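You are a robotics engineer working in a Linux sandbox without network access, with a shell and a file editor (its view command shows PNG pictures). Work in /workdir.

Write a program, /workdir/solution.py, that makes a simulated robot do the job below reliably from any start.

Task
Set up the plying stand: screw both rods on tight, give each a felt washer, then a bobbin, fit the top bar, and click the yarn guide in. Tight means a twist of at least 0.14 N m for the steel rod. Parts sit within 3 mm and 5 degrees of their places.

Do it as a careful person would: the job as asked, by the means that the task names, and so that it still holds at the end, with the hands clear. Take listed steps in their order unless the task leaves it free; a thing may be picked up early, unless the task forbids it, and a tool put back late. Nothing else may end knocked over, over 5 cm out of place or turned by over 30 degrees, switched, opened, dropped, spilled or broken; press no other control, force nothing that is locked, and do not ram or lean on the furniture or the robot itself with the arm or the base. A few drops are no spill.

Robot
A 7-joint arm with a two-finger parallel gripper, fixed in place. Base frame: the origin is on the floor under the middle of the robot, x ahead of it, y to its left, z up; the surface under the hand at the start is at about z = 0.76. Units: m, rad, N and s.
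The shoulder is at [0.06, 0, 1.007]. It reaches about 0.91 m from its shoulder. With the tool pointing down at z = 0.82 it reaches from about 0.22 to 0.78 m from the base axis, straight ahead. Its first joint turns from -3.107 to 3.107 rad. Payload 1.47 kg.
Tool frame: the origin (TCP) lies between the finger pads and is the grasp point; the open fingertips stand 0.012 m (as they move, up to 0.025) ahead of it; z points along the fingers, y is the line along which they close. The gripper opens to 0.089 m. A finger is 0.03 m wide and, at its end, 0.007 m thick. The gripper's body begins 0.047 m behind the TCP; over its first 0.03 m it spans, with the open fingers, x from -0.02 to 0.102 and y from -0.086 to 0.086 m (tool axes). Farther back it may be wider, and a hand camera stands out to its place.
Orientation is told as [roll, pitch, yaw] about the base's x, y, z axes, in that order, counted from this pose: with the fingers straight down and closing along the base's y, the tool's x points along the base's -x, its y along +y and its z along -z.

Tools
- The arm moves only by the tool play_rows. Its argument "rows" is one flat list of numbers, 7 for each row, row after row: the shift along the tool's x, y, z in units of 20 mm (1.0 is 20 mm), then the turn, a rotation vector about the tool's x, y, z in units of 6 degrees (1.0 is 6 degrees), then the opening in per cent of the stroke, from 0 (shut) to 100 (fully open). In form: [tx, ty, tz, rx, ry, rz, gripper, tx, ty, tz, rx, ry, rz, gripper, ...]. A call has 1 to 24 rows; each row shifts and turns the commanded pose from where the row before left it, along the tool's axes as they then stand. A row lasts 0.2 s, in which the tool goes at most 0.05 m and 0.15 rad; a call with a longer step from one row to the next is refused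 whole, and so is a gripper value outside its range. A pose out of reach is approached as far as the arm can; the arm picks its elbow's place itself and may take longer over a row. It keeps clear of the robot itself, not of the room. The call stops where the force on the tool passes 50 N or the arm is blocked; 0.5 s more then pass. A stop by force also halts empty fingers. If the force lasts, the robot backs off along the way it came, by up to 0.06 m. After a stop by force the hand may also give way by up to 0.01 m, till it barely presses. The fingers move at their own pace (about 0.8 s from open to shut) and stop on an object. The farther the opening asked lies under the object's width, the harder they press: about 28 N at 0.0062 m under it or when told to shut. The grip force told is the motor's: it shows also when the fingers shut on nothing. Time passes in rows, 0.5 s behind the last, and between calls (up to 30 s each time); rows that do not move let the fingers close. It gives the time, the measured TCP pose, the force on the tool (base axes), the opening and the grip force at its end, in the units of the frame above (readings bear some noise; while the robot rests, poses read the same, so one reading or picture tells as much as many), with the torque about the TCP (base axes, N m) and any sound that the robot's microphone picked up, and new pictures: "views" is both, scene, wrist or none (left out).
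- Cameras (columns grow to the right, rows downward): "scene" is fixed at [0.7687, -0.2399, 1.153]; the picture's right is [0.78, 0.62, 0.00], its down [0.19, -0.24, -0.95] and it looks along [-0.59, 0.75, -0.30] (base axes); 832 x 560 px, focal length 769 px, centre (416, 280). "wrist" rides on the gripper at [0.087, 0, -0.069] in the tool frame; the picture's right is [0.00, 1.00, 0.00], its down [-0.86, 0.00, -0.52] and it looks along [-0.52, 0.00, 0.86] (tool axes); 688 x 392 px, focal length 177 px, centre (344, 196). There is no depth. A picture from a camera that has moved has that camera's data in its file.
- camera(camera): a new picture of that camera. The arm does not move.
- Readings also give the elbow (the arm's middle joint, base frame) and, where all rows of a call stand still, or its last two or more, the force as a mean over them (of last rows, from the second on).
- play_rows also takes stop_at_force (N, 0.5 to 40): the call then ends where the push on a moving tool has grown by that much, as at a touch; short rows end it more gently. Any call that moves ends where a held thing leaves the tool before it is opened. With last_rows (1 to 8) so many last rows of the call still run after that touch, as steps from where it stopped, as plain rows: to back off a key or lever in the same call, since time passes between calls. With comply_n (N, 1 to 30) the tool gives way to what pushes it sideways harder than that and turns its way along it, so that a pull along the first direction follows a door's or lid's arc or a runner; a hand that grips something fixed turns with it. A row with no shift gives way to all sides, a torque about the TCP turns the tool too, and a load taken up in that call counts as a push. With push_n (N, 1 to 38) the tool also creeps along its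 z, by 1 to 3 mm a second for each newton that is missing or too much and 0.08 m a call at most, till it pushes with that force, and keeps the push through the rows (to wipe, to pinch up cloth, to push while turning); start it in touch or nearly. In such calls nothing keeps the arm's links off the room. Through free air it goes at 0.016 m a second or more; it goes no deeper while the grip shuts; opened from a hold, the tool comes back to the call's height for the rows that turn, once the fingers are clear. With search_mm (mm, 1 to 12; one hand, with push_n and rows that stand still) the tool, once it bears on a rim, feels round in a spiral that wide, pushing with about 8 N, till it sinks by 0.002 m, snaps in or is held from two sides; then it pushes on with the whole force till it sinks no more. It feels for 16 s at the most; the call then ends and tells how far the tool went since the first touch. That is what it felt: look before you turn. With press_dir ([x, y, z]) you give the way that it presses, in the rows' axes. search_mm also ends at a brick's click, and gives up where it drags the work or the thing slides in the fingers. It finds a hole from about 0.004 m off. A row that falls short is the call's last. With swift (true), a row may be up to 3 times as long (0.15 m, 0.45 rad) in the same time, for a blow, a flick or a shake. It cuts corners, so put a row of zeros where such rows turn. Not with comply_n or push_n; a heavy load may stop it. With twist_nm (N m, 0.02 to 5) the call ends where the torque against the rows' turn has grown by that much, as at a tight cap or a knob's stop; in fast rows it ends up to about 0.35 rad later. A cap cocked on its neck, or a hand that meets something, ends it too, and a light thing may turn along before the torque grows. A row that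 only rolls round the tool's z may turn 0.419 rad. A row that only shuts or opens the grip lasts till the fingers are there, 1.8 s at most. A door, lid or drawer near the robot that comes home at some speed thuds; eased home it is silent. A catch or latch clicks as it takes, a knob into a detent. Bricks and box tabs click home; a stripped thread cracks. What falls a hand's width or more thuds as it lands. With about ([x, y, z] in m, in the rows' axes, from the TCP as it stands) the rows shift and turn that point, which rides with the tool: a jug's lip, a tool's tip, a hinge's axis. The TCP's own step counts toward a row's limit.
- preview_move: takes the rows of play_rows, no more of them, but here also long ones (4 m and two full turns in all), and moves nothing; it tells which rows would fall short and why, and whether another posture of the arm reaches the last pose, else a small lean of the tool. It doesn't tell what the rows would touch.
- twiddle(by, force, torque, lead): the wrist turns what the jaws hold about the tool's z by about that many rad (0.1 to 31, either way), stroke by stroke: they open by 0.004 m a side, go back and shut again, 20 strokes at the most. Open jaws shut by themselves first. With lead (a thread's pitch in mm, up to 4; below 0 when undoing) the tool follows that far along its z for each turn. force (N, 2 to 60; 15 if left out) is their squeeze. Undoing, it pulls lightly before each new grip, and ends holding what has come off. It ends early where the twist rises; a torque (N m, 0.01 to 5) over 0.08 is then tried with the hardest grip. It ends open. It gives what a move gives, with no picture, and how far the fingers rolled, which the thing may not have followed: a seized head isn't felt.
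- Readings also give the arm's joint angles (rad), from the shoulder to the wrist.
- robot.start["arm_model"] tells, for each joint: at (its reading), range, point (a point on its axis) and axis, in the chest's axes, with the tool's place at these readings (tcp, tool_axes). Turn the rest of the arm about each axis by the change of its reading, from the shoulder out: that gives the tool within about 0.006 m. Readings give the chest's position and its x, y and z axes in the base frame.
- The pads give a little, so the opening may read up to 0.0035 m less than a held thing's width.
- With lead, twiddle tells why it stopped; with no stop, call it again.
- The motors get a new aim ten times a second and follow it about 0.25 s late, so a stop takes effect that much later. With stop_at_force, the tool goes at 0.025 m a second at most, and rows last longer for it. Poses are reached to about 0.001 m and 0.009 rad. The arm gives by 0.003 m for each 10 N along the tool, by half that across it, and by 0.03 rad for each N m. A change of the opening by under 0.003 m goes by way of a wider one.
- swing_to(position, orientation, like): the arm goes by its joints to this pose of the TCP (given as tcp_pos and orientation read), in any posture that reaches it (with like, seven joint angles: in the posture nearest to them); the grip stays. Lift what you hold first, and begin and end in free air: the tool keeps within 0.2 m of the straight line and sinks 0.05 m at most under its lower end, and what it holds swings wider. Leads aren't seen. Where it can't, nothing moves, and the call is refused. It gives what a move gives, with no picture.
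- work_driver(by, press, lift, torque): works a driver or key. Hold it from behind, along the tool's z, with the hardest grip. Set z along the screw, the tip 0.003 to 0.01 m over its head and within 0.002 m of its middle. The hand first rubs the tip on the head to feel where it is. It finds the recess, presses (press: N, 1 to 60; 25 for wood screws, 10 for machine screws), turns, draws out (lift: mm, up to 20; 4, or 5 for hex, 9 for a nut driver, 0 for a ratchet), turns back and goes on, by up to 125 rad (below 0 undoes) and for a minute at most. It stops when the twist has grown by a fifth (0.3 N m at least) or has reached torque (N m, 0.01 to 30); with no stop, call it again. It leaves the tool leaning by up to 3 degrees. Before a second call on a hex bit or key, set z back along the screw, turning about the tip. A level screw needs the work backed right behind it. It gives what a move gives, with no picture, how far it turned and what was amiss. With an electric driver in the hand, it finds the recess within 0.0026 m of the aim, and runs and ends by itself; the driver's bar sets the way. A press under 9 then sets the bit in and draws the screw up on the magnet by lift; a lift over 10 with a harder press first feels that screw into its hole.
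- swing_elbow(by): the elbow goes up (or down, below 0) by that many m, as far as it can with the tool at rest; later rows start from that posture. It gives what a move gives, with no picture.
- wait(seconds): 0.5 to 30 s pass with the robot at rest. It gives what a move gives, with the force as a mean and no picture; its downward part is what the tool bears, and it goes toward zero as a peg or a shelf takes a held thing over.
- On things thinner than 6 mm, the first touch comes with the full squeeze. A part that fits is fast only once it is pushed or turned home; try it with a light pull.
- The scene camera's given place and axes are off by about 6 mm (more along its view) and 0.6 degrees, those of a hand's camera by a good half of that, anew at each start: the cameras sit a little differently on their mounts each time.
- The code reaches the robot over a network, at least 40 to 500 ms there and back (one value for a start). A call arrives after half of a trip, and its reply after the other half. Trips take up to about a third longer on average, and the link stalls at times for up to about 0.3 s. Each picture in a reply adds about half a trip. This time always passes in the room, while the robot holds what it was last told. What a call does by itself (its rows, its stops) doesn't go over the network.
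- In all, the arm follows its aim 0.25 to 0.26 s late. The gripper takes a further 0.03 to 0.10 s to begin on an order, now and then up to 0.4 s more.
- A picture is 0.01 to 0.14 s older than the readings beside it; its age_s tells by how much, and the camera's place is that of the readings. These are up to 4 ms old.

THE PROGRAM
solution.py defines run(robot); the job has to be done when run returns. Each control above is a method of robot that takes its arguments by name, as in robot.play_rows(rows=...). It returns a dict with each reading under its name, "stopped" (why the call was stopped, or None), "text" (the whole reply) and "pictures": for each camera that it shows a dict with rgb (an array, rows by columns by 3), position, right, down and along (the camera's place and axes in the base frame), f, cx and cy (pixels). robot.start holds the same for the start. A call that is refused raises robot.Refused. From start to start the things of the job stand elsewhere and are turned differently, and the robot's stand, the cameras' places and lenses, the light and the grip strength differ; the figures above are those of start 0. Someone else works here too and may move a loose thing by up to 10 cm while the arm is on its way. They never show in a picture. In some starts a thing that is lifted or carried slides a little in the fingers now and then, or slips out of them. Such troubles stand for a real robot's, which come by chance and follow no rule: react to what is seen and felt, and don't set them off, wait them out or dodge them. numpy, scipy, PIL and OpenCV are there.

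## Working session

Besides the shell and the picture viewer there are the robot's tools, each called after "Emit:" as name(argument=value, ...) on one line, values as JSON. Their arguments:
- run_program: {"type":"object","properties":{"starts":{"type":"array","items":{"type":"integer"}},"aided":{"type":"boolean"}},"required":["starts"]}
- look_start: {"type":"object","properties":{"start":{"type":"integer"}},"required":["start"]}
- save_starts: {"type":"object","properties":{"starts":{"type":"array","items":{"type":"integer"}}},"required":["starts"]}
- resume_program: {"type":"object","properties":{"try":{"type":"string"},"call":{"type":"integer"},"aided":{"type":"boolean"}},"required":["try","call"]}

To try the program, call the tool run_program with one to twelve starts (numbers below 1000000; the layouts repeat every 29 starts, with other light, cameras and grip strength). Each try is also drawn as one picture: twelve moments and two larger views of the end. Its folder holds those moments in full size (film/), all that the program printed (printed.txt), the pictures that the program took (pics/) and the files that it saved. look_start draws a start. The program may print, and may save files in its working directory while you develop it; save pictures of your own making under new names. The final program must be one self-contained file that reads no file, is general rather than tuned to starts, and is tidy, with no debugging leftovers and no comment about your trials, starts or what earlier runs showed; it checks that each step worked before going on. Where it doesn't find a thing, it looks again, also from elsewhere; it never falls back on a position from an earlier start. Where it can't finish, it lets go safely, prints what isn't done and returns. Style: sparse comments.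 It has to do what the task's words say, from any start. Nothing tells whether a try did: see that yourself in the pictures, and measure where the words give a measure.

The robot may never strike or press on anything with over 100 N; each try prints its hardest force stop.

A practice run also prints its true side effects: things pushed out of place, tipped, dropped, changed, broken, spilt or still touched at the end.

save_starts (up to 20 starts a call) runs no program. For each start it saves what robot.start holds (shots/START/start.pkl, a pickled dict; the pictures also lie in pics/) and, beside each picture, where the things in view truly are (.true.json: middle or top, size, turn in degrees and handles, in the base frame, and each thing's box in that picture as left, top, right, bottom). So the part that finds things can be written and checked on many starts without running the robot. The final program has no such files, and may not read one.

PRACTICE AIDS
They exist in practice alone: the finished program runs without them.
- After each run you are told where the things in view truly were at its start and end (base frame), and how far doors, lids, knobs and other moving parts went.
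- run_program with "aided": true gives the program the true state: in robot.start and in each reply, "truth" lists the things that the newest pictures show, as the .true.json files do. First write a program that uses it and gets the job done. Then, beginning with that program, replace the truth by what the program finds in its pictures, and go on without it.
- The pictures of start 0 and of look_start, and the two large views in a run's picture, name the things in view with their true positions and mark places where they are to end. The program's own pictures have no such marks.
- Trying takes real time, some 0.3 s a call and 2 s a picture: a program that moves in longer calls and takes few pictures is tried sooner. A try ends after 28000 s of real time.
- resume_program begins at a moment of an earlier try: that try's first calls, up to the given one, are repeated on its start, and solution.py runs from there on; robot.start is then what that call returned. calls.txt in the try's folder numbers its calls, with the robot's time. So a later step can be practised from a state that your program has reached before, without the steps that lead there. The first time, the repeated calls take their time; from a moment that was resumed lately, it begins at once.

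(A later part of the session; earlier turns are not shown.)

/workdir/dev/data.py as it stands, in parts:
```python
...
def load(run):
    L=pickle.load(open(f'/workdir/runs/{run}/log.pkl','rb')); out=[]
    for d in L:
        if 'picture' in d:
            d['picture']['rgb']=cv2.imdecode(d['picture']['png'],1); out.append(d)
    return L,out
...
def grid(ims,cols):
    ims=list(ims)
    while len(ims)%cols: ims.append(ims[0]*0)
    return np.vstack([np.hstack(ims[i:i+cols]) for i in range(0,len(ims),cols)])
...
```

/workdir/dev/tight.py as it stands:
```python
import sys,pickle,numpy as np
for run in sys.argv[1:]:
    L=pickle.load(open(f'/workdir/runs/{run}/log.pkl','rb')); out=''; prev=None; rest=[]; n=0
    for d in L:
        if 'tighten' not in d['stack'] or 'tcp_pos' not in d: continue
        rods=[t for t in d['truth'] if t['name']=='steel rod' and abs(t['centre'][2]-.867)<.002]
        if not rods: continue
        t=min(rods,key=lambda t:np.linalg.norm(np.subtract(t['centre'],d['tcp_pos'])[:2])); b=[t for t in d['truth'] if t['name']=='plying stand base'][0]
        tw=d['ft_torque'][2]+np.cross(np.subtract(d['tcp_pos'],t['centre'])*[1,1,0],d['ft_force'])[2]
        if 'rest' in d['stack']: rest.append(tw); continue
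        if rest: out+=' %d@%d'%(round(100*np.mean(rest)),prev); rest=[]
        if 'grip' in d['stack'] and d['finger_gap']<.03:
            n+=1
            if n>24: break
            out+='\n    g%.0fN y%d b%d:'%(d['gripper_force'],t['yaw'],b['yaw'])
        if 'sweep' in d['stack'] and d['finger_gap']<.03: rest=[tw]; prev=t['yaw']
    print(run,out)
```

```bash
cd /workdir; grep -n "tighten" runs/039_start240/trace.txt | head -62 | cut -c1-190; cat dev/x_tight.py; export OMP_NUM_THREADS=1; python3 dev/tight2.py 032 033 028 026 024 023 2>&1 | cut -c1-100
```

```text
73:67 tighten>reach_round>travel t172 [0.3222, 0.422, 1.0075] [-0.002, -0.006, 2.628] F [-0.1, -1.4, -0.8] 0.0 gap 0.0306 q 0.372 1.847 1.543
74:68 tighten>reach_round>travel t178 [0.3159, 0.4236, 1.0084] [0.0, -0.546, -0.892] F [-1.0, 1.1, -0.1] 0.02 gap 0.0403 q 0.632 1.595 -0.82
75:69 tighten>reach_round>travel t180 [0.3155, 0.4254, 0.9218] [-0.002, -0.681, -0.207] F [0.2, 0.9, 0.4] 0.01 gap 0.0403 q 0.668 2.128 -1.091
78:72 tighten>reach_round>look camera
82:75 tighten>reach_round>look camera
84:76 tighten>reach_round>shift t194 [0.3148, 0.4246, 0.8194] [-0.002, -0.679, -0.204] F [-0.1, -0.2, 0.2] 0.0 gap 0.0403 q 0.599 2.157 -0.833
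85:77 tighten>shut>grip t195 [0.3146, 0.4243, 0.8194] [-0.004, -0.679, -0.206] F [-0.3, -1.2, 1.1] -0.03 gap 0.0247 q 0.599 2.157 -0.833
86:78 fit_rod>tighten>sweep t196 [0.3143, 0.4249, 0.8193] [-0.003, -0.679, -0.285] F [-1.1, -1.5, 2.5] 0.02 gap 0.0247 q 0.595 2.112 -0.799
87:79 fit_rod>tighten>sweep t198 [0.3147, 0.4254, 0.8193] [-0.007, -0.679, -0.368] F [-1.3, -2.2, 1.5] 0.11 gap 0.0247 q 0.59 2.058 -0.768
88:80 fit_rod>tighten>rest t199 [0.3147, 0.4254, 0.8193] [-0.007, -0.677, -0.368] F [-1.5, -1.9, 1.0] 0.09 gap 0.0247 q 0.59 2.056 -0.768
89:81 fit_rod>tighten>sweep t200 [0.3149, 0.4259, 0.8192] [-0.005, -0.683, -0.456] F [-0.5, -1.2, 2.1] 0.17 gap 0.0247 q 0.581 2.004 -0.726
90:82 fit_rod>tighten>rest t201 [0.3149, 0.4259, 0.8192] [-0.004, -0.683, -0.458] F [-0.1, -1.9, 2.2] 0.13 gap 0.0247 q 0.581 2.004 -0.724
91:83 fit_rod>tighten>rest t203 [0.3149, 0.4259, 0.8192] [-0.004, -0.683, -0.458] F [0.2, -1.3, 2.1] 0.1 gap 0.0247 q 0.579 2.004 -0.724
92:84 fit_rod>tighten>rest t204 [0.3149, 0.4259, 0.8192] [-0.004, -0.683, -0.458] F [-0.3, -2.3, 1.8] 0.1 gap 0.0247 q 0.579 2.004 -0.724
93:85 fit_rod>tighten>rest t206 [0.3149, 0.4259, 0.8192] [-0.003, -0.684, -0.457] F [-0.6, -2.1, 2.7] 0.11 gap 0.0247 q 0.579 2.004 -0.724
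94:86 fit_rod>tighten>sweep t207 [0.315, 0.4266, 0.8194] [-0.005, -0.679, -0.546] F [-0.8, -0.9, 1.5] 0.19 gap 0.0247 q 0.571 1.948 -0.689
95:87 fit_rod>tighten>rest t208 [0.315, 0.4266, 0.8194] [-0.004, -0.679, -0.546] F [0.1, 0.8, 0.2] 0.15 gap 0.0247 q 0.572 1.948 -0.689
96:88 fit_rod>tighten>rest t210 [0.315, 0.4266, 0.8194] [-0.004, -0.679, -0.546] F [0.5, -0.4, -0.7] 0.11 gap 0.0247 q 0.572 1.948 -0.689
97:89 fit_rod>tighten>rest t211 [0.315, 0.4266, 0.8194] [-0.004, -0.679, -0.546] F [-0.7, 0.0, 0.0] 0.1 gap 0.0247 q 0.572 1.948 -0.689
98:90 fit_rod>tighten>rest t213 [0.315, 0.4266, 0.8194] [-0.004, -0.679, -0.546] F [-0.7, -0.2, -0.9] 0.1 gap 0.0247 q 0.572 1.948 -0.689
99:91 fit_rod>tighten>sweep t214 [0.3154, 0.427, 0.8194] [-0.007, -0.681, -0.629] F [-0.7, -1.2, -0.2] 0.16 gap 0.0247 q 0.562 1.892 -0.654
100:92 fit_rod>tighten>rest t215 [0.3154, 0.427, 0.8194] [-0.005, -0.681, -0.628] F [-1.3, -0.4, 0.3] 0.12 gap 0.0247 q 0.562 1.892 -0.653
101:93 fit_rod>tighten>rest t216 [0.3154, 0.427, 0.8194] [-0.005, -0.681, -0.628] F [-0.3, -0.6, 0.6] 0.1 gap 0.0247 q 0.562 1.89 -0.653
102:94 fit_rod>tighten>rest t218 [0.3154, 0.427, 0.8194] [-0.005, -0.681, -0.63] F [-0.7, 0.1, 0.3] 0.1 gap 0.0247 q 0.562 1.89 -0.653
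103:95 fit_rod>tighten>rest t219 [0.3154, 0.427, 0.8194] [-0.005, -0.681, -0.63] F [0.8, -0.1, -0.3] 0.11 gap 0.0247 q 0.562 1.89 -0.653
104:96 fit_rod>tighten>sweep t220 [0.3158, 0.4278, 0.8193] [-0.007, -0.682, -0.719] F [-0.3, -0.1, 2.1] 0.08 gap 0.0247 q 0.548 1.827 -0.613
105:97 fit_rod>tighten>sweep t222 [0.3162, 0.4282, 0.8191] [-0.002, -0.679, -0.812] F [0.5, 0.0, -0.5] 0.08 gap 0.0247 q 0.538 1.775 -0.571
106:98 fit_rod>tighten>sweep t223 [0.3165, 0.4289, 0.8188] [-0.007, -0.681, -0.895] F [-1.8, -2.9, 3.3] 0.12 gap 0.0247 q 0.524 1.709 -0.534
107:99 fit_rod>tighten>rest t224 [0.3165, 0.4289, 0.8188] [-0.007, -0.683, -0.895] F [-2.5, -2.3, 3.4] 0.07 gap 0.0247 q 0.524 1.709 -0.532
108:100 fit_rod>tighten>sweep t226 [0.3171, 0.4287, 0.8188] [-0.004, -0.677, -0.982] F [-0.3, -0.2, 0.1] 0.16 gap 0.0247 q 0.513 1.66 -0.494
109:101 fit_rod>tighten>rest t227 [0.3171, 0.4287, 0.8188] [-0.004, -0.677, -0.983] F [0.0, -1.2, 0.6] 0.07 gap 0.0247 q 0.513 1.66 -0.494
110:102 fit_rod>tighten>grip t228 [0.3171, 0.4287, 0.8188] [-0.004, -0.677, -0.983] F [0.4, -0.2, 0.7] 0.02 gap 0.0395 q 0.513 1.66 -0.494
111:103 fit_rod>tighten>sweep t231 [0.3143, 0.4244, 0.8183] [-0.005, -0.681, -0.206] F [-0.1, -0.2, 0.1] 0.04 gap 0.0395 q 0.588 2.155 -0.831
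112:104 tighten>settle>swing t232 [0.3144, 0.4245, 0.8193] [-0.004, -0.681, -0.201] F [-0.3, -0.2, 1.2] 0.02 gap 0.0395 q 0.588 2.159 -0.834
113:105 tighten>shut>grip t233 [0.3151, 0.4241, 0.8193] [-0.005, -0.681, -0.199] F [1.2, -1.0, 0.5] 0.02 gap 0.0247 q 0.586 2.159 -0.838
114:106 fit_rod>tighten>sweep t234 [0.3145, 0.4247, 0.8193] [-0.004, -0.675, -0.282] F [0.2, -0.7, 1.0] 0.14 gap 0.0247 q 0.585 2.112 -0.805
115:107 fit_rod>tighten>rest t236 [0.3145, 0.4247, 0.8193] [-0.004, -0.675, -0.285] F [0.8, 0.0, -1.0] 0.06 gap 0.0247 q 0.585 2.112 -0.805
116:108 fit_rod>tighten>sweep t237 [0.3147, 0.4252, 0.8194] [-0.007, -0.677, -0.373] F [-1.2, -1.2, 0.2] 0.1 gap 0.0247 q 0.578 2.056 -0.768
117:109 fit_rod>tighten>sweep t238 [0.3155, 0.4259, 0.8193] [-0.005, -0.677, -0.461] F [0.5, -2.0, 0.8] 0.0 gap 0.0247 q 0.571 2.004 -0.73
118:110 fit_rod>tighten>sweep t239 [0.3148, 0.4265, 0.8193] [-0.005, -0.679, -0.543] F [-0.5, -1.1, -0.2] 0.16 gap 0.0247 q 0.562 1.95 -0.693
119:111 fit_rod>tighten>rest t241 [0.3148, 0.4266, 0.8193] [-0.005, -0.679, -0.547] F [-0.5, -1.4, -0.5] 0.1 gap 0.0247 q 0.562 1.946 -0.691
120:112 fit_rod>tighten>rest t242 [0.3148, 0.4266, 0.8193] [-0.005, -0.679, -0.547] F [-1.0, -1.0, 0.9] 0.09 gap 0.0247 q 0.562 1.946 -0.691
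121:113 fit_rod>tighten>rest t243 [0.3148, 0.4266, 0.8193] [-0.005, -0.679, -0.547] F [-0.7, -0.3, 0.2] 0.12 gap 0.0247 q 0.562 1.946 -0.691
122:114 fit_rod>tighten>rest t245 [0.3148, 0.4266, 0.8193] [-0.005, -0.679, -0.547] F [0.0, -0.2, -0.8] 0.08 gap 0.0247 q 0.562 1.946 -0.691
123:115 fit_rod>tighten>sweep t246 [0.3155, 0.427, 0.8194] [-0.007, -0.679, -0.627] F [-0.2, -0.1, 0.0] 0.18 gap 0.0247 q 0.552 1.89 -0.658
124:116 fit_rod>tighten>rest t247 [0.3155, 0.427, 0.8194] [-0.007, -0.68, -0.627] F [1.7, -0.5, 0.8] 0.17 gap 0.0247 q 0.552 1.89 -0.658
125:117 fit_rod>tighten>rest t249 [0.3155, 0.427, 0.8194] [-0.009, -0.68, -0.627] F [1.3, -1.5, 0.7] 0.14 gap 0.0247 q 0.552 1.89 -0.656
126:118 fit_rod>tighten>rest t250 [0.3155, 0.427, 0.8194] [-0.009, -0.68, -0.627] F [0.7, -0.7, 0.6] 0.16 gap 0.0247 q 0.552 1.89 -0.656
127:119 fit_rod>tighten>rest t252 [0.3155, 0.427, 0.8194] [-0.009, -0.681, -0.628] F [1.8, -1.3, 1.3] 0.15 gap 0.0247 q 0.552 1.89 -0.656
128:120 fit_rod>tighten>sweep t253 [0.3155, 0.4283, 0.8194] [-0.012, -0.681, -0.722] F [-1.7, -1.1, 0.2] 0.04 gap 0.0247 q 0.539 1.82 -0.618
129:121 fit_rod>tighten>sweep t255 [0.3162, 0.4282, 0.8196] [-0.005, -0.675, -0.813] F [-0.3, -0.2, 0.7] 0.1 gap 0.0247 q 0.529 1.772 -0.576
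130:122 fit_rod>tighten>sweep t256 [0.3167, 0.4285, 0.8199] [-0.005, -0.675, -0.897] F [-0.2, -2.1, -0.2] 0.03 gap 0.0247 q 0.517 1.716 -0.538
131:123 fit_rod>tighten>sweep t257 [0.3169, 0.429, 0.8198] [-0.009, -0.674, -0.976] F [0.7, 0.3, 0.1] 0.18 gap 0.0247 q 0.504 1.66 -0.503
132:124 fit_rod>tighten>rest t258 [0.317, 0.429, 0.8198] [-0.009, -0.674, -0.978] F [-0.1, 1.7, -0.6] 0.12 gap 0.0247 q 0.504 1.66 -0.503
133:125 fit_rod>tighten>rest t260 [0.317, 0.429, 0.8198] [-0.009, -0.674, -0.979] F [-0.1, 2.3, -0.6] 0.02 gap 0.0247 q 0.504 1.658 -0.501
134:126 fit_rod>tighten>grip t262 [0.3167, 0.4292, 0.8196] [-0.004, -0.674, -0.988] F [0.2, 0.4, 0.0] -0.01 gap 0.0406 q 0.503 1.656 -0.494
135:127 fit_rod>tighten>sweep t264 [0.3137, 0.4248, 0.8189] [-0.009, -0.677, -0.202] F [-0.5, -0.7, -0.2] 0.02 gap 0.0406 q 0.579 2.154 -0.84
136:128 tighten>settle>swing t265 [0.3155, 0.4246, 0.819] [-0.007, -0.677, -0.204] F [-1.0, 0.0, -0.6] 0.02 gap 0.0406 q 0.576 2.152 -0.841
137:129 tighten>shut>grip t267 [0.3152, 0.4242, 0.819] [-0.009, -0.677, -0.204] F [-0.4, -2.5, -0.4] -0.04 gap 0.0248 q 0.578 2.154 -0.841
138:130 fit_rod>tighten>sweep t268 [0.3157, 0.4244, 0.819] [-0.002, -0.68, -0.286] F [-0.4, -3.8, 0.1] 0.17 gap 0.0248 q 0.572 2.112 -0.803
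139:131 fit_rod>tighten>rest t270 [0.3157, 0.4244, 0.819] [-0.003, -0.681, -0.288] F [0.2, -4.1, 1.1] 0.15 gap 0.0248 q 0.572 2.11 -0.801
140:132 fit_rod>tighten>rest t271 [0.3157, 0.4244, 0.819] [-0.003, -0.681, -0.288] F [0.3, -3.0, 1.3] 0.13 gap 0.0248 q 0.572 2.11 -0.801

def run(robot):
    import pickle
    L = pickle.load(open('/workdir/runs/026_start211/log.pkl', 'rb'))
    robot.start.setdefault('arm_model', L[0]['arm_model']); robot.start.setdefault('chest position', L[0]['chest position'])
    job = Job.__new__(Job); job.arm = arm = Arm(robot); arm.opening = 0
    start, point = arm.pose, arm.at(FOOT.point)
    def truth():
        T = robot.camera(camera='wrist')['truth']
        r = min((t for t in T if t['name'] == 'steel rod'), key=lambda t: np.linalg.norm(np.subtract(t['centre'], point)[:2]))
        return r['yaw'] - [t for t in T if t['name'] == 'plying stand base'][0]['yaw']
    def stroke(limit, step, total=45):
        s = arm.pose; share = np.linspace(0, 1, 1+int(total/step))
        path = pose_for(np.tile(arm.at(FOOT.point), (len(share), 1)), FOOT.point, s[3]-rad(total)*share, s[5], s[4])
        arm.play(path, twist_nm=limit); stop = arm.reply['stopped']; tw = [arm.twist(point)]; F = [arm.reply['ft_force']]
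        for _ in range(3): arm.rest(); tw.append(arm.twist(point)); F.append(arm.reply['ft_force'])
        print('limit', limit, 'step', step, 'went %.1f' % np.degrees(wrap(s[3]-arm.pose[3])), 'STOP' if stop else '-', np.round(tw, 2), 'F', np.mean(F, 0).round(1), 'lever %.3f' % np.cross(arm.pose[:3]-point, np.mean(F, 0))[2], 'yaw', truth(), 'g', arm.reply['gripper_force'], flush=True)
        arm.grip(FOOT.opening); job.sweep(FOOT.point, wrap(arm.pose[3]-start[3])); arm.settle(start); arm.grip(0)
    print('yaw', truth())
    for limit, step in PLAN: stroke(limit, step)
PLAN = [(.08, 2), (.10, 2), (.12, 2), (.14, 2), (.16, 2), (.16, 2), (.18, 2), (.18, 2), (.20, 2), (.2, 5), (.2, 5), (.22, 7.4), (.22, 7.4), (.25, 7.4), (.25, 7.4), (.14, 2), (.16, 2), (.18, 2)]
023_start132 [(18, 3, '|24N'), (17, 1, '|24N')]
023_start143 [(18, 2, '|28N'), (22, 1, '|28N')]
023_start145 [(19, 1, '|26N'), (26, 1, '|26N')]
023_start146 [(19, 1, '|28N'), (21, 1, '|28N')]
023_start147 [(19, 1, '|26N'), (21, 1, '|27N')]
023_start148 [(19, 1, '|27N'), (20, 2, '|27N')]
023_start149 [(20, 1, '|28N'), (18, 2, '|28N')]
023_start150 [(21, 3, '|28N'), (18, 3, '|28N')]
023_start151 [(19, 1, '|27N'), (18, 3, '|28N')]
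023_start152 [(22, 1, '|28N'), (19, 1, '|29N')]
023_start153 [(22, 1, '|28N'), (18, 1, '|28N')]
023_start154 [(19, 3, '|24N'), (19, 1, '|25N')]
024_start153 [(19, 1, '|28N'), (19, 1, '|28N')]
024_start154 [(19, 1, '|24N'), (18, 1, '|24N')]
024_start155 [(18, 1, '|28N'), (19, 1, '|28N')]
024_start156 [(20, 1, '|28N'), (22, 1, '|28N')]
024_start157 [(18, 1, '|28N'), (19, 1, '|28N')]
024_start158 [(21, 1, '|28N'), (20, 1, '|28N')]
024_start159 [(21, 1, '|28N'), (18, 1, '|28N')]
024_start160 [(22, 1, '|28N'), (21, 2, '|28N')]
024_start161 [(19, 1, '|28N'), (22, 1, '|28N')]
024_start162 [(21, 1, '|27N'), (18, 1, '|28N')]
024_start171 [(19, 1, '|28N'), (21, 1, '|28N')]
024_start173 [(19, 1, '|23N'), (20, 2, '|22N')]
026_start200 [(19, 1, '|28N'), (20, 2, '|28N')]
026_start201 [(20, 1, '|28N'), (20, 1, '|28N')]
026_start202 [(19, 1, '|27N'), (18, 1, '|27N')]
026_start203 [(22, 1, '|28N')]
026_start204 [(18, 1, '|28N'), (21, 1, '|28N')]
026_start205 [(17, 2, '|23N'), (19, 2, '|23N')]
026_start206 []
026_start207 [(18, 1, '|28N'), (20, 1, '|28N')]
026_start208 [(20, 1, '|26N'), (21, 1, '|26N')]
026_start209 [(20, 1, '|28N'), (18, 2, '|28N')]
026_start210 [(22, 1, '|23N'), (19, 1, '|23N')]
026_start211 [(14, 10, '|20N'), (16, 10, '|20N')]
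028_start175 [(21, 1, '|28N'), (21, 1, '|28N')]
028_start203 [(21, 1, '|28N'), (22, 1, '|28N')]
028_start206 [(19, 1, '|28N'), (17, 1, '|28N')]
028_start211 [(15, 8, '|20N'), (14, 8, '|20N')]
028_start26 [(17, 4, '|28N'), (19, 1, '|28N')]
028_start38 [(18, 8, '|20N'), (19, 3, '|20N')]
Traceback (most recent call last):
  File "/workdir/dev/tight2.py", line 4, in <module>
    L=pickle.load(open(run+'/log.pkl','rb')); rods=[]; rest=[]; last=-9; st=None
                  ~~~~^^^^^^^^^^^^^^^^^^^^^
FileNotFoundError: [Errno 2] No such file or directory: '/workdir/runs/032_start212/log.pkl'
```

```bash
cd /workdir; grep -c twiddle runs/*/calls.txt | grep -v ":0" | head -20; for d in $(grep -l twiddle runs/*/calls.txt | head -8); do echo "== $d"; grep -i -B1 -A6 "twid\|roll\|twist" $(dirname $d)/printed.txt | cut -c1-260 | head -30; done; ls runs | sed 's/_start.*//' | uniq -c | tr '\n' ' '
```

```text
runs/006_start0/calls.txt:6
runs/007_start0/calls.txt:7
runs/008_start0/calls.txt:7
runs/009_start0/calls.txt:7
runs/010_start0/calls.txt:7
== runs/006_start0/calls.txt
       steel rod [0.605, 0.345, 0.856] -62.0 0 [0.778, 0.934]
23 twiddle t 65.4 [0.2605, 0.4464, 0.9338] [-0.005, -0.018, -2.527] F [0.2, 0.4, 0.5] [-0.02, -0.04, 0.0] gap 0.0159 0.1 q7 0.543 None ['mean force: [-0.33, 0.23, -0.04]', 'fingers rolled: 6.283', 'strokes: 3']
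       plying stand base [0.309, 0.428, 0.779] 140.0 0 [0.76, 0.798]
       steel rod [0.26, 0.447, 0.873] 38.0 0 [0.795, 0.951]
       steel rod [0.605, 0.345, 0.856] -62.0 0 [0.778, 0.934]
25 twiddle t 93.8 [0.2606, 0.4481, 0.9322] [0.002, -0.019, -2.534] F [0.3, 0.1, -0.7] [-0.02, 0.01, -0.01] gap 0.0159 0.1 q7 0.571 None ['mean force: [-0.03, 0.24, -0.09]', 'fingers rolled: 6.283', 'strokes: 4']
       plying stand base [0.309, 0.428, 0.779] 140.0 0 [0.76, 0.798]
       steel rod [0.26, 0.447, 0.872] 38.0 0 [0.794, 0.95]
       steel rod [0.605, 0.345, 0.856] -62.0 0 [0.778, 0.934]
27 twiddle t 122.3 [0.2598, 0.4476, 0.9312] [0.003, -0.023, -2.529] F [0.2, 0.4, 0.5] [-0.01, -0.04, -0.01] gap 0.0159 0.2 q7 0.574 None ['mean force: [-0.06, -0.16, 0.19]', 'fingers rolled: 6.283', 'strokes: 4']
       plying stand base [0.309, 0.428, 0.779] 140.0 0 [0.76, 0.798]
       steel rod [0.26, 0.447, 0.871] 38.0 0 [0.793, 0.949]
       steel rod [0.605, 0.345, 0.856] -62.0 0 [0.778, 0.934]
29 twiddle t 150.6 [0.2604, 0.448, 0.9308] [0.016, -0.028, -2.534] F [-0.5, 0.6, 0.8] [0.02, 0.01, -0.01] gap 0.0159 0.0 q7 0.597 None ['mean force: [0.14, -0.11, -0.24]', 'fingers rolled: 6.283', 'strokes: 4']
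       plying stand base [0.309, 0.428, 0.779] 140.0 0 [0.76, 0.798]
       steel rod [0.26, 0.447, 0.87] 37.0 0 [0.792, 0.948]
       steel rod [0.605, 0.345, 0.856] -62.0 0 [0.778, 0.934]
31 grip t 152.4 [0.2604, 0.4479, 0.9308] [0.016, -0.028, -2.534] F [-0.6, -0.1, -1.0] [-0.01, 0.0, 0.0] gap 0.0311 0.2 q7 0.597 None ['mean force: [-0.13, 0.09, -0.08]']
32 go t 153.6 [0.2634, 0.4483, 0.9981] [0.016, -0.026, -2.536] F [-0.2, 0.8, 0.8] [0.01, 0.06, -0.01] gap 0.0311 0.0 q7 0.571 None []
33 travel t 157.0 [0.6048, 0.3445, 0.9893] [0.004, 0.006, -1.08] F [-0.1, 0.2, 0.4] [-0.02, 0.01, 0.03] gap 0.0311 0.1 q7 -1.386 None []
--
       steel rod [0.338, 0.388, 0.876] 28.0 1 [0.798, 0.954]
56 roll t 204.2 [0.339, 0.387, 0.934] [0.001, 0.001, -0.857] F [-0.1, -1.1, 2.2] [-0.11, 0.0, 0.0] gap 0.0099 27.6 q7 -1.302 None []
       steel rod [0.26, 0.447, 0.87] 37.0 0 [0.792, 0.948]
       steel rod [0.339, 0.387, 0.876] -45.0 1 [0.798, 0.954]
57 roll t 206.4 [0.3377, 0.3846, 0.932] [0.0, -0.009, -2.114] F [-3.4, -6.8, 3.5] [-0.08, 0.1, 0.02] gap 0.0099 27.6 q7 -0.049 None []
       steel rod [0.26, 0.448, 0.87] 37.0 0 [0.792, 0.948]
       steel rod [0.337, 0.384, 0.875] -116.0 0 [0.797, 0.953]
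58 roll t 208.6 [0.3382, 0.3842, 0.9318] [0.007, -0.007, 2.911] F [-2.9, -7.8, 3.3] [-0.05, 0.12, 0.03] gap 0.0099 28.0 q7 1.203 None []
       steel rod [0.26, 0.448, 0.87] 37.0 0 [0.792, 0.948]
== runs/007_start0/calls.txt
5 fine t 323.1 [0.3369, 0.3842, 0.9255] [0.0, -0.002, 0.409] F [0.9, -0.3, 0.1] [-0.03, 0.0, 0.0] gap 0.0309 0.1 q7 -2.576 None []
6 twiddle t 364.3 [0.3366, 0.3825, 0.9232] [0.0, -0.004, 1.45] F [0.5, 0.0, 0.5] [0.0, 0.0, 0.04] gap 0.0172 0.2 q7 2.651 it turns too hard, or the strokes slip, at about 0.13 N m ['mean force: [0.27, -0.17, -0.01]', 'fingers rolled: 10.821', 'strokes: 5', 'st
       plying stand base [0.308, 0.427, 0.779] 141.0 0 [0.76, 0.798]
       steel rod [0.259, 0.446, 0.87] 39.0 0 [0.792, 0.948]
       steel rod [0.337, 0.383, 0.867] -66.0 0 [0.789, 0.945]
8 grip t 366.2 [0.3366, 0.3825, 0.9232] [0.0, -0.004, 1.45] F [0.3, -0.3, 0.5] [-0.02, 0.0, -0.01] gap 0.0099 27.8 q7 2.651 None ['mean force: [-0.18, -0.06, 0.13]']
9 roll t 367.6 [0.3366, 0.3826, 0.9232] [0.0, -0.003, 1.422] F [-1.0, 0.9, 0.1] [0.04, 0.0, 0.08] gap 0.0099 28.1 q7 2.679 None ['mean force: [0.08, 0.25, 0.31]']
10 roll t 369.0 [0.3365, 0.3825, 0.9231] [0.0, -0.003, 1.386] F [0.1, -0.1, 0.6] [-0.03, -0.01, 0.09] gap 0.0099 27.7 q7 2.717 None ['mean force: [-0.12, -0.47, 0.14]']
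11 roll t 370.4 [0.3366, 0.3826, 0.9231] [0.0, -0.003, 1.356] F [0.6, -0.7, -1.0] [0.02, 0.06, 0.07] gap 0.0099 28.1 q7 2.745 None ['mean force: [-0.26, 0.21, 0.19]']
12 roll t 371.8 [0.3365, 0.3826, 0.9231] [0.0, -0.004, 1.328] F [-0.5, 0.4, 1.2] [0.02, 0.02, 0.03] gap 0.0099 28.2 q7 2.775 None ['mean force: [0.02, -0.27, 0.2]']
13 roll t 373.2 [0.3365, 0.3827, 0.9232] [0.0, -0.003, 1.293] F [0.1, -0.3, -1.7] [-0.01, 0.02, 0.11] gap 0.0099 27.7 q7 2.81 None ['mean force: [-0.11, 0.03, -0.27]']
       plying stand base [0.308, 0.427, 0.779] 141.0 0 [0.76, 0.798]
       steel rod [0.259, 0.446, 0.87] 39.0 0 [0.792, 0.948]
       steel rod [0.337, 0.383, 0.867] -66.0 0 [0.789, 0.945]
15 grip t 374.9 [0.3365, 0.3827, 0.9231] [0.0, -0.003, 1.293] F [0.7, 0.1, -0.6] [0.0, 0.0, 0.01] gap 0.031 0.1 q7 2.81 None ['mean force: [0.32, 0.15, 0.18]']
16 go t 376.1 [0.3358, 0.3831, 1.0002] [0.0, -0.005, 1.293] F [-0.2, -0.6, 0.4] [-0.07, -0.03, 0.02] gap 0.031 0.1 q7 2.791 None []
17 travel t 381.8 [0.293, 0.4208, 1.0004] [-0.003, -0.005, -1.789] F [-0.2, -0.8, -0.3] [0.03, 0.02, 0.02] gap 0.031 0.0 q7 -0.281 None []
--
21 grip t 389.9 [0.2608, 0.4471, 0.9264] [0.0, -0.002, 0.609] F [0.7, 0.6, -0.9] [0.03, 0.02, -0.04] gap 0.0101 28.1 q7 -2.546 None ['mean force: [-0.16, 0.34, -0.03]']
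22 roll t 395.5 [0.2589, 0.4479, 0.9253] [0.007, -0.002, 1.66] F [-4.8, 1.1, -0.6] [0.04, 0.01, 0.01] gap 0.0101 27.8 q7 2.655 None []
       plying stand base [0.308, 0.427, 0.779] 141.0 0 [0.76, 0.798]
       steel rod [0.259, 0.446, 0.869] 99.0 0 [0.791, 0.947]
       steel rod [0.337, 0.383, 0.867] -66.0 0 [0.789, 0.945]
23 grip t 397.2 [0.2589, 0.448, 0.9254] [0.005, -0.002, 1.658] F [-0.8, 0.3, 0.2] [-0.01, 0.01, -0.02] gap 0.0189 0.0 q7 2.658 None ['mean force: [-0.1, 0.18, -0.33]']
24 back t 400.7 [0.2629, 0.4465, 0.9248] [0.001, 0.0, 0.609] F [0.4, 0.2, -0.5] [-0.01, -0.01, 0.01] gap 0.0189 0.0 q7 -2.541 None []
25 grip t 402.1 [0.2619, 0.4476, 0.9249] [0.003, 0.0, 0.607] F [-0.6, 2.0, -0.3] [0.05, 0.02, 0.02] gap 0.0101 28.2 q7 -2.538 None ['mean force: [-0.43, 1.91, -0.08]']
26 roll t 407.7 [0.259, 0.4491, 0.9238] [0.005, -0.004, 1.66] F [-4.1, 4.9, 0.0] [0.16, 0.09, -0.01] gap 0.0098 28.3 q7 2.662 None []
       plying stand base [0.308, 0.427, 0.779] 141.0 0 [0.76, 0.798]
       steel rod [0.259, 0.446, 0.868] 163.0 0 [0.79, 0.946]
       steel rod [0.337, 0.383, 0.867] -66.0 0 [0.789, 0.945]
== runs/008_start0/calls.txt
6 turn t 445.7 [0.3434, 0.3813, 0.82] [0.0, -0.7, 2.944] F [0.9, 2.1, -0.6] [0.01, 0.0, 0.11] gap 0.0248 28.5 q7 0.654 None []
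   twist [0.125 0.075 0.059 0.054] 0.07825
10 turn t 450.8 [0.3433, 0.3811, 0.82] [0.0, -0.7, 2.908] F [-0.2, 1.1, 0.0] [0.01, 0.02, 0.16] gap 0.0248 28.2 q7 0.668 None []
   twist [0.167 0.116 0.064 0.079] 0.10650000000000001
       plying stand base [0.308, 0.427, 0.779] 141.0 0 [0.76, 0.798]
       steel rod [0.259, 0.446, 0.867] -84.0 0 [0.789, 0.945]
       steel rod [0.337, 0.383, 0.867] -69.0 0 [0.789, 0.945]
15 turn t 456.2 [0.3433, 0.3808, 0.82] [-0.002, -0.7, 2.871] F [-0.2, 1.3, -0.6] [0.0, -0.03, 0.09] gap 0.0248 28.2 q7 0.681 None []
   twist [0.098 0.092 0.077 0.086] 0.08825
19 turn t 461.1 [0.3432, 0.3806, 0.82] [-0.002, -0.7, 2.84] F [-0.9, -0.5, 2.2] [0.0, 0.04, 0.14] gap 0.0248 27.8 q7 0.691 None []
   twist [0.135 0.174 0.152 0.148] 0.15225
       plying stand base [0.308, 0.427, 0.779] 141.0 0 [0.76, 0.798]
       steel rod [0.259, 0.446, 0.867] -84.0 0 [0.789, 0.945]
       steel rod [0.337, 0.383, 0.867] -73.0 0 [0.789, 0.945]
24 turn t 466.5 [0.3433, 0.3805, 0.82] [-0.002, -0.7, 2.803] F [0.0, 0.0, 0.3] [-0.01, 0.0, 0.2] gap 0.0248 28.2 q7 0.703 None []
   twist [0.2   0.169 0.189 0.164] 0.18050000000000002
28 turn t 471.6 [0.3432, 0.3802, 0.8199] [-0.003, -0.702, 2.772] F [-0.3, 2.5, 0.1] [-0.02, 0.0, 0.23] gap 0.0248 27.7 q7 0.712 None []
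   twist [0.246 0.193 0.179 0.207] 0.20625
       plying stand base [0.308, 0.427, 0.779] 141.0 0 [0.76, 0.798]
       steel rod [0.259, 0.446, 0.867] -84.0 0 [0.789, 0.945]
       steel rod [0.337, 0.383, 0.867] -77.0 0 [0.789, 0.945]
33 turn t 477.1 [0.3431, 0.38, 0.82] [-0.004, -0.698, 2.739] F [-0.3, 2.4, 0.3] [0.1, 0.01, 0.21] gap 0.0248 27.5 q7 0.726 None []
   twist [0.225 0.185 0.149 0.125] 0.171
37 turn t 482.2 [0.3432, 0.3799, 0.8199] [-0.005, -0.7, 2.705] F [-0.4, 3.2, 0.3] [0.0, 0.06, 0.19] gap 0.0248 27.2 q7 0.735 None []
   twist [0.21  0.275 0.203 0.247] 0.23374999999999999
       plying stand base [0.308, 0.427, 0.779] 141.0 0 [0.76, 0.798]
       steel rod [0.259, 0.446, 0.867] -84.0 0 [0.789, 0.945]
       steel rod [0.337, 0.383, 0.867] -79.0 0 [0.789, 0.945]
42 turn t 487.6 [0.3432, 0.3796, 0.8198] [-0.007, -0.702, 2.672] F [-0.5, 2.8, 0.9] [0.07, 0.01, 0.24] gap 0.0248 28.0 q7 0.742 None []
   twist [0.257 0.235 0.224 0.164] 0.22
== runs/009_start0/calls.txt
== runs/010_start0/calls.txt
      1 002       1 004       1 005       1 006       1 007       1 008       1 009       1 010      12 011       6 012      12 013       3 014       6 015      12 016      10 017       8 018       6 019      12 020       1 021       1 022      12 023      12 024      10 025      12 026       1 027       6 028       5 029       4 030       8 031      12 032       5 033       4 034       5 035      12 036      12 037       1 038      12 039 
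```

```bash
cd /workdir; cat runs/027*/printed.txt | cut -c1-200; export OMP_NUM_THREADS=1; python3 dev/tight.py 028_start211 028_start38 026_start211 | cut -c1-150
```

```text
yaw 59.0
limit 0.08 step 2 went 4.1 STOP [-0.07 -0.06 -0.04 -0.04] F [-0.   0.5  0.1] lever -0.003 yaw 57.0 g 19.2
limit 0.1 step 2 went 5.5 STOP [-0.11 -0.1  -0.1  -0.14] F [-0.2  0.2 -0. ] lever -0.001 yaw 56.0 g 20.2
limit 0.12 step 2 went 12.4 STOP [-0.1  -0.08 -0.1  -0.08] F [0.4 0.  0. ] lever -0.001 yaw 51.0 g 19.6
limit 0.14 step 2 went 12.2 STOP [-0.15 -0.08 -0.05 -0.05] F [0.6 0.4 0.1] lever -0.005 yaw 50.0 g 20.3
limit 0.16 step 2 went 16.5 STOP [-0.1  -0.05 -0.03 -0.09] F [-0.2  0.4  0. ] lever -0.002 yaw 49.0 g 19.8
limit 0.16 step 2 went 17.8 STOP [-0.03 -0.05 -0.03 -0.05] F [ 0.3 -0.3  0.3] lever 0.001 yaw 49.0 g 20.0
limit 0.18 step 2 went 44.5 - [0.16 0.16 0.17 0.12] F [-2.8 -4.1  0.1] lever 0.035 yaw 48.0 g 19.8
limit 0.18 step 2 went 18.4 STOP [-0.03 -0.05 -0.06 -0.02] F [-0.   0.7  0.1] lever -0.004 yaw 48.0 g 19.3
limit 0.2 step 2 went 44.5 - [0.17 0.13 0.13 0.13] F [-3.3 -4.4 -0.4] lever 0.037 yaw 47.0 g 19.2
limit 0.2 step 5 went 45.2 - [0.16 0.07 0.04 0.07] F [-0.   0.1  0.2] lever -0.000 yaw 46.0 g 19.9
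limit 0.2 step 5 went 44.6 - [0.12 0.15 0.14 0.15] F [-1.5 -2.   1.2] lever 0.016 yaw 45.0 g 19.9
limit 0.22 step 7.4 went 44.7 - [0.15 0.14 0.11 0.11] F [ 0.2 -2.7  0.8] lever 0.010 yaw 44.0 g 19.9
limit 0.22 step 7.4 went 44.8 - [0.14 0.06 0.06 0.08] F [-0.1 -2.4  1.3] lever 0.009 yaw 43.0 g 19.8
limit 0.25 step 7.4 went 44.5 - [0.12 0.09 0.1  0.07] F [ 0.1 -0.   0.4] lever -0.000 yaw 43.0 g 19.8
limit 0.25 step 7.4 went 45.0 - [ 0.09  0.02  0.   -0.02] F [ 0.2 -0.2  0.1] lever -0.000 yaw 42.0 g 20.4
limit 0.14 step 2 went 0.8 STOP [-0.04 -0.04 -0.02  0.  ] F [-0.2  0.3 -0.1] lever -0.002 yaw 42.0 g 19.5
limit 0.16 step 2 went 25.7 STOP [-0.04 -0.03 -0.06 -0.03] F [-0.2  0.2  0. ] lever -0.000 yaw 42.0 g 20.0
limit 0.18 step 2 went 45.2 - [0.14 0.1  0.11 0.09] F [ 0.8 -1.1  0.9] lever 0.001 yaw 42.0 g 20.3
028_start211 
    g20N y17 b-41: 6@16 11@12 12@8 10@6 12@5 10@5 4@5 11@5 11@5
    g20N y5 b-41: 11@5 6@5 8@5 12@4 12@4 7@4 1@4 9@4 12@4
    g20N y4 b-41: 0@4 11@4 5@4 11@4 12@4 8@4 3@4 5@4 10@4
    g20N y4 b-41: 10@4 9@4 7@4 12@4 12@4 6@4 4@4 7@4 15@4
    g20N y4 b-41: 10@3 7@3 -1@3 12@3 11@3 10@3 1@3 6@3 12@3
    g20N y3 b-41: 8@3 11@3 10@3 11@3 11@3 12@3 0@3 5@3 12@3
    g19N y3 b-41: 6@3 11@3 2@3 13@3 14@2 4@3 4@3 9@3 10@2
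    g20N y3 b-41: 8@3 7@3 5@3 11@2 13@2 9@3 4@3 5@3 14@2
    g20N y-1 b-41: 12@-5 11@-9 14@-12 12@-13 11@-13 8@-13 9@-13 10@-13 10@-14
    g20N y-14 b-41: 10@-14 3@-14 12@-14 12@-15 10@-15 6@-15 8@-15 10@-15 11@-15
    g20N y-15 b-41: 10@-15 5@-15 11@-15 12@-15 12@-15 6@-15 6@-15 11@-15 8@-15
    g20N y-15 b-41: 11@-15 7@-15 10@-15 13@-15 10@-15 6@-15 7@-15 11@-15 12@-15
    g20N y-15 b-41: 9@-15 2@-15 8@-15 14@-15 9@-15 8@-15 3@-15 12@-15 11@-15
    g20N y-15 b-41: 10@-15 5@-15 12@-15 12@-15 10@-15 5@-15 7@-15 11@-15 12@-15
    g20N y-15 b-42: 8@-15 3@-15 5@-15 12@-15 8@-15 7@-15 -2@-15 12@-15 12@-15
    g20N y-15 b-42: 6@-16 6@-16 12@-16 12@-16 13@-16 2@-16 4@-16 11@-16 12@-16
028_start38 
    g20N y-117 b28: 10@-119 6@-121 11@-124 15@-127 14@-130 9@-132 12@-132 6@-132 13@-132
    g20N y-132 b28: 16@-132 11@-132 10@-132 8@-132 15@-132 10@-133 12@-133 6@-133 9@-133
    g20N y-133 b28: 11@-134 12@-134 12@-134 1@-134 10@-134 12@-134 12@-135 11@-135 9@-135
    g20N y-135 b28: 11@-135 11@-136 12@-136 7@-136 4@-136 14@-137 12@-137 12@-137 6@-137
    g20N y-137 b28: 11@-137 15@-137 12@-138 11@-138 11@-138 10@-138 7@-138 12@-138 0@-138
    g20N y-138 b28: 8@-138 12@-138 13@-138 8@-138 8@-138 12@-138 11@-138 6@-138 7@-138
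    g20N y-138 b28: 12@-138 12@-138 12@-138 11@-138 9@-138 11@-138 11@-138 10@-138 7@-138
    g20N y-138 b28: 6@-138 18@-138
    g20N y130 b28: 10@125 7@123 12@122 14@119 14@117 13@115 12@115 10@115 13@115
    g20N y115 b28: 11@114 12@114 11@114 6@114 10@114 18@112 12@111 8@111 7@111
    g20N y111 b28: 12@111 15@110 12@109 12@109 3@109 14@109 19@109
026_start211 
    g20N y18 b-41: 6@16 6@12 12@8 9@6 12@5 10@5 2@5 11@5 13@4
    g20N y4 b-41: 10@4 7@4 7@4 12@4 14@3 10@3 6@3 4@3 11@3
    g20N y3 b-41: 12@3 10@3 6@3 14@3 12@3 11@3 3@3 0@3 11@3
    g20N y3 b-41: 8@3 10@3 3@3 12@3 13@3 11@3 3@3 4@3 14@3
    g20N y3 b-41: 9@2 12@2 9@2 10@2 13@2 13@2 9@2 4@2 12@2
    g20N y2 b-41: 10@2 12@2 8@2 14@2 13@2 9@2 7@2 5@2 12@2
    g20N y2 b-41: 8@2 10@2 3@2 10@2 11@2 11@2 3@2 0@2 8@2
    g20N y2 b-41: 8@2 10@2 6@2 5@2 10@2 9@2 7@2 5@2 12@2
    g20N y2 b-41: 11@2 11@2 3@2 4@2 12@2 7@2 12@2 9@2 11@2
    g20N y2 b-41: 11@2 7@2 3@2 9@2 10@2 9@2 3@2 4@2 9@2
    g20N y-2 b-42: 6@-5 12@-9 12@-11 11@-13 8@-13 2@-13 11@-13 15@-13 10@-15
    g20N y-14 b-42: 10@-15 2@-15 10@-15 12@-15 12@-15 6@-15 9@-15 14@-15 10@-15
    g20N y-15 b-42: 10@-15 3@-15 8@-15 13@-15 11@-15 4@-15 9@-15 14@-15 10@-15
    g20N y-15 b-42: 11@-15 7@-15 4@-15 12@-15 10@-15 4@-15 3@-15 13@-15 11@-15
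    g20N y-15 b-42: 9@-15 4@-15 6@-15 10@-15 7@-15 8@-15 -1@-15 10@-15 11@-16
    g20N y-16 b-42: 12@-16 3@-16 7@-16 12@-16 8@-16 4@-16 7@-16 10@-16 12@-16
    g20N y-16 b-42: 6@-16 10@-16 9@-16 12@-16 9@-16 8@-16 5@-16 11@-16 16@-16
    g19N y-16 b-42: 8@-16 10@-16 6@-16 14@-16 13@-16 4@-16 9@-16 12@-16 11@-16
    g20N y-16 b-42: 4@-16 8@-16 5@-16 13@-16 9@-16 12@-16 3@-16 12@-16 12@-16
    g20N y-16 b-42: 12@-16 5@-16 3@-16 15@-16 10@-17 7@-17 4@-17 8@-17 13@-17
```

```bash
cd /workdir; export OMP_NUM_THREADS=1; python3 dev/tight.py $(cd runs; ls -d 024_* 026_start20[0-2] 026_start20[4-9]) 2>&1 | cut -c1-130; cat > /tmp/n.py <<'EOF'
import pickle,numpy as np
for run in ('039_start240','028_start211','028_start38','026_start211'):
    L=pickle.load(open(f'/workdir/runs/{run}/log.pkl','rb')); S=[]; free=[]
    for d in L:
        if 'after' in d: st=d['after']
        if 'tcp_pos' in d and ('travel' in d['stack'] or 'settle' in d['stack']): free.append(d['ft_torque'][2])
        if 'tighten' not in d['stack'] or 'tcp_pos' not in d or 'reach_round' in d['stack']: continue
        base=st[2][1][1]; P=[base[:3,:3]@(x,.016,0)+base[:3,3] for x in (.05,-.05)]
        c=min(P,key=lambda p:np.linalg.norm((p-d['tcp_pos'])[:2]))
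        tw=d['ft_torque'][2]+np.cross((d['tcp_pos']-c)*[1,1,0],d['ft_force'])[2]
        if 'rest' in d['stack']: S[-1].append(tw)
        elif 'sweep' in d['stack'] and d['finger_gap']<.03: S.append([tw])
    x1=np.array([s[0] for s in S]); print(run,'free %.3f sd %.3f'%(np.mean(free),np.std(free)),'first %.3f sd %.3f n %d'%(x1.mean(),x1.std(),len(x1)))
    five=[s for s in S if len(s)==5]; print('   five',len(five),np.mean(five,0).round(3),'2nd',np.mean([s[1] for s in S if len(s)>1]).round(3), 'sorted', np.sort([np.mean(s[1:]) for s in five]).round(2)[-8:])
EOF
python3 /tmp/n.py
```

```text
024_start153 
    g28N y-176 b-41: 14@179 19@175
    g28N y111 b-41: 11@107 14@103 19@100
024_start154 
    g24N y-160 b28: 10@-161 12@-165 14@-169 12@-172 19@-175
    g24N y-145 b29: 12@-150 13@-154 13@-155 7@-156 13@-157 17@-160 19@-162
024_start155 
    g28N y113 b-118: 12@108 17@104 12@104 14@100 18@97
    g28N y107 b-118: 9@105 12@102 12@98 18@94
024_start156 
    g28N y78 b-44: 11@74 5@72 5@71 15@68 20@65
    g28N y69 b-44: 12@64 15@59 16@54 22@50
024_start157 
    g28N y174 b39: 14@170 18@165
    g28N y157 b39: 6@153 6@148 12@144 11@142 14@138 13@134 19@130
024_start158 
    g28N y43 b41: 4@38 12@33 16@28 22@23
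    g28N y97 b41: 15@92 13@88 20@83
024_start159 
    g28N y48 b52: 14@44 12@39 16@36 9@35 16@34 22@30
    g28N y106 b51: 12@101 13@97 11@97 18@94
024_start160 
    g28N y-165 b-47: 12@-170 14@-173 22@-177
    g28N y-156 b-47: 4@-161 9@-166 12@-170 12@-173 8@-173
    g28N y-173 b-47: 7@-173 13@-174 21@-177
024_start161 
    g28N y174 b-108: 10@170 15@165 19@160
    g28N y123 b-108: 12@118 12@114 15@111 12@111 8@111 17@110 22@106
024_start162 
    g27N y-165 b31: -1@-170 7@-175 12@-180 14@176 20@171
    g28N y154 b31: 10@152 8@148 17@144 18@141
024_start171 
    g28N y2 b132: 6@-3 12@-7 12@-11 12@-14 15@-18 15@-22 19@-24
    g28N y173 b132: 8@169 9@165 10@162 17@158 21@155
024_start173 
    g23N y73 b-126: 12@68 15@63 19@59
    g22N y-176 b-126: 12@180 12@176 11@175 10@175 11@175 11@171 15@169 15@166 12@163
    g23N y163 b-126: 11@163 7@163 7@163 15@163 12@163 12@163 10@163 20@163
026_start200 
    g28N y4 b132: 1@0 8@-5 10@-10 13@-13 19@-17
    g28N y15 b132: 6@11 13@7 14@4 15@0 12@-3 14@-6 12@-7 11@-7 2@-7
    g28N y-7 b132: 12@-7 20@-8
026_start201 
    g28N y115 b25: 12@111 6@107 13@107 14@105 20@101
    g28N y168 b25: 2@162 3@158 10@153 17@148 20@143
026_start202 
    g27N y-129 b-126: 0@-134 11@-139 14@-144 16@-149 19@-153
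    g27N y92 b-126: 3@87 10@82 7@77 15@72 16@67 18@62 17@62
026_start204 
    g28N y178 b126: 5@173 8@168 12@163 18@159 18@157
    g28N y-173 b127: 1@-178 6@177 13@172 13@168 20@163
026_start205 
    g23N y179 b-32: 11@175 8@174 11@173 12@170 16@166 16@164 10@163 12@163 12@163
    g23N y163 b-32: 17@163
    g23N y156 b-31: 3@152 7@147 11@142 13@137 11@133 15@130 15@127 15@125 11@125
    g23N y125 b-31: 5@125 10@125 17@124 12@122 9@122 4@122 12@122 18@122
026_start206 
026_start207 
    g28N y10 b175: 4@5 12@0 12@-5 12@-9 16@-11 9@-11 13@-11 18@-13
    g28N y-167 b175: 1@-172 8@-177 8@178 11@174 13@170 12@169 9@169 16@167 20@163
026_start208 
    g26N y-176 b121: 12@179 12@175 14@173 9@173 17@171 12@166 20@164
    g26N y164 b121: 10@160 12@157 11@157 13@154 15@151 21@147
026_start209 
    g28N y150 b130: 9@145 10@142 16@140 11@138 12@138 19@135
    g28N y128 b130: 5@123 7@119 11@113 15@110 11@107 11@106 12@106 16@103 14@99
    g28N y99 b130: 18@97 14@97 11@97 8@97 18@97
039_start240 free -0.000 sd 0.020 first 0.115 sd 0.053 n 132
   five 25 [0.178 0.15  0.136 0.13  0.122] 2nd 0.118 sorted [0.14 0.15 0.15 0.15 0.15 0.16 0.16 0.19]
028_start211 free 0.000 sd 0.020 first 0.100 sd 0.049 n 144
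   five 16 [0.17  0.139 0.129 0.114 0.098] 2nd 0.108 sorted [0.12 0.12 0.12 0.12 0.13 0.13 0.13 0.14]
028_start38 free 0.000 sd 0.021 first 0.124 sd 0.050 n 90
   five 17 [0.191 0.152 0.139 0.132 0.117] 2nd 0.121 sorted [0.13 0.13 0.14 0.15 0.16 0.17 0.17 0.19]
026_start211 free 0.002 sd 0.020 first 0.096 sd 0.046 n 180
   five 14 [0.164 0.143 0.132 0.125 0.129] 2nd 0.109 sorted [0.13 0.13 0.13 0.13 0.14 0.14 0.14 0.15]
```

```bash
cd /workdir; export OMP_NUM_THREADS=1; cat > /tmp/p.py <<'EOF'
import sys,cv2,numpy as np
sys.path[:0]=['/workdir/dev']; from data import grid,load
ims=[]
for run,ns in (('039_start243',(351,354,371,374)),('039_start237',(268,272)),('039_start238',(322,327))):
    L,P=load(run)
    for d in P:
        if d['n'] in ns:
            im=d['picture']['rgb'][100:360,204:484,::-1].copy(); im=cv2.resize(im,None,fx=1.3,fy=1.3); cv2.putText(im,f"{run[-3:]} {d['n']} age {d['picture'].get('age_s',0):.2f}",(3,16),0,.5,(0,255,255),1); ims.append(im)
cv2.imwrite('/workdir/v/ov.png',grid(ims,4))
EOF
python3 /tmp/p.py; grep -h "has slipped" runs/0[123]*/printed.txt | sort | uniq -c; cat dev/falls.py | head -30
```

```text
      3  ! bobbin the bobbin has slipped
     47 Trouble with a bobbin: the bobbin has slipped.
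      3 Trouble with a rod: the rod has slipped.
     13 Trouble with the top bar: the bar has slipped.
     32 a rod the rod has slipped
      3 lost the bar has slipped
import sys,pickle,glob,numpy as np
for d in sorted(sum([glob.glob(f'/workdir/runs/{p}*') for p in sys.argv[1:]],[])):
    try: L=pickle.load(open(d+'/log.pkl','rb'))
    except Exception: continue
    out=[]; prev=None
    for e in L:
        if 'tcp_pos' not in e: continue
        if prev is not None and e.get('opening')==0 and prev['finger_gap']>.003 and (e['finger_gap']>prev['finger_gap']+.008 or 'left the tool' in e['text']):
            out.append('%s w%.0f z%.3f>%.3f %s'%('REAL' if 'left the tool' in e['text'] else 'own',1000*prev['finger_gap'],prev['tcp_pos'][2],e['tcp_pos'][2],'thud'*('thud' in e['text'])))
        prev=e
    if out: print(d[-12:],' | '.join(out))
```

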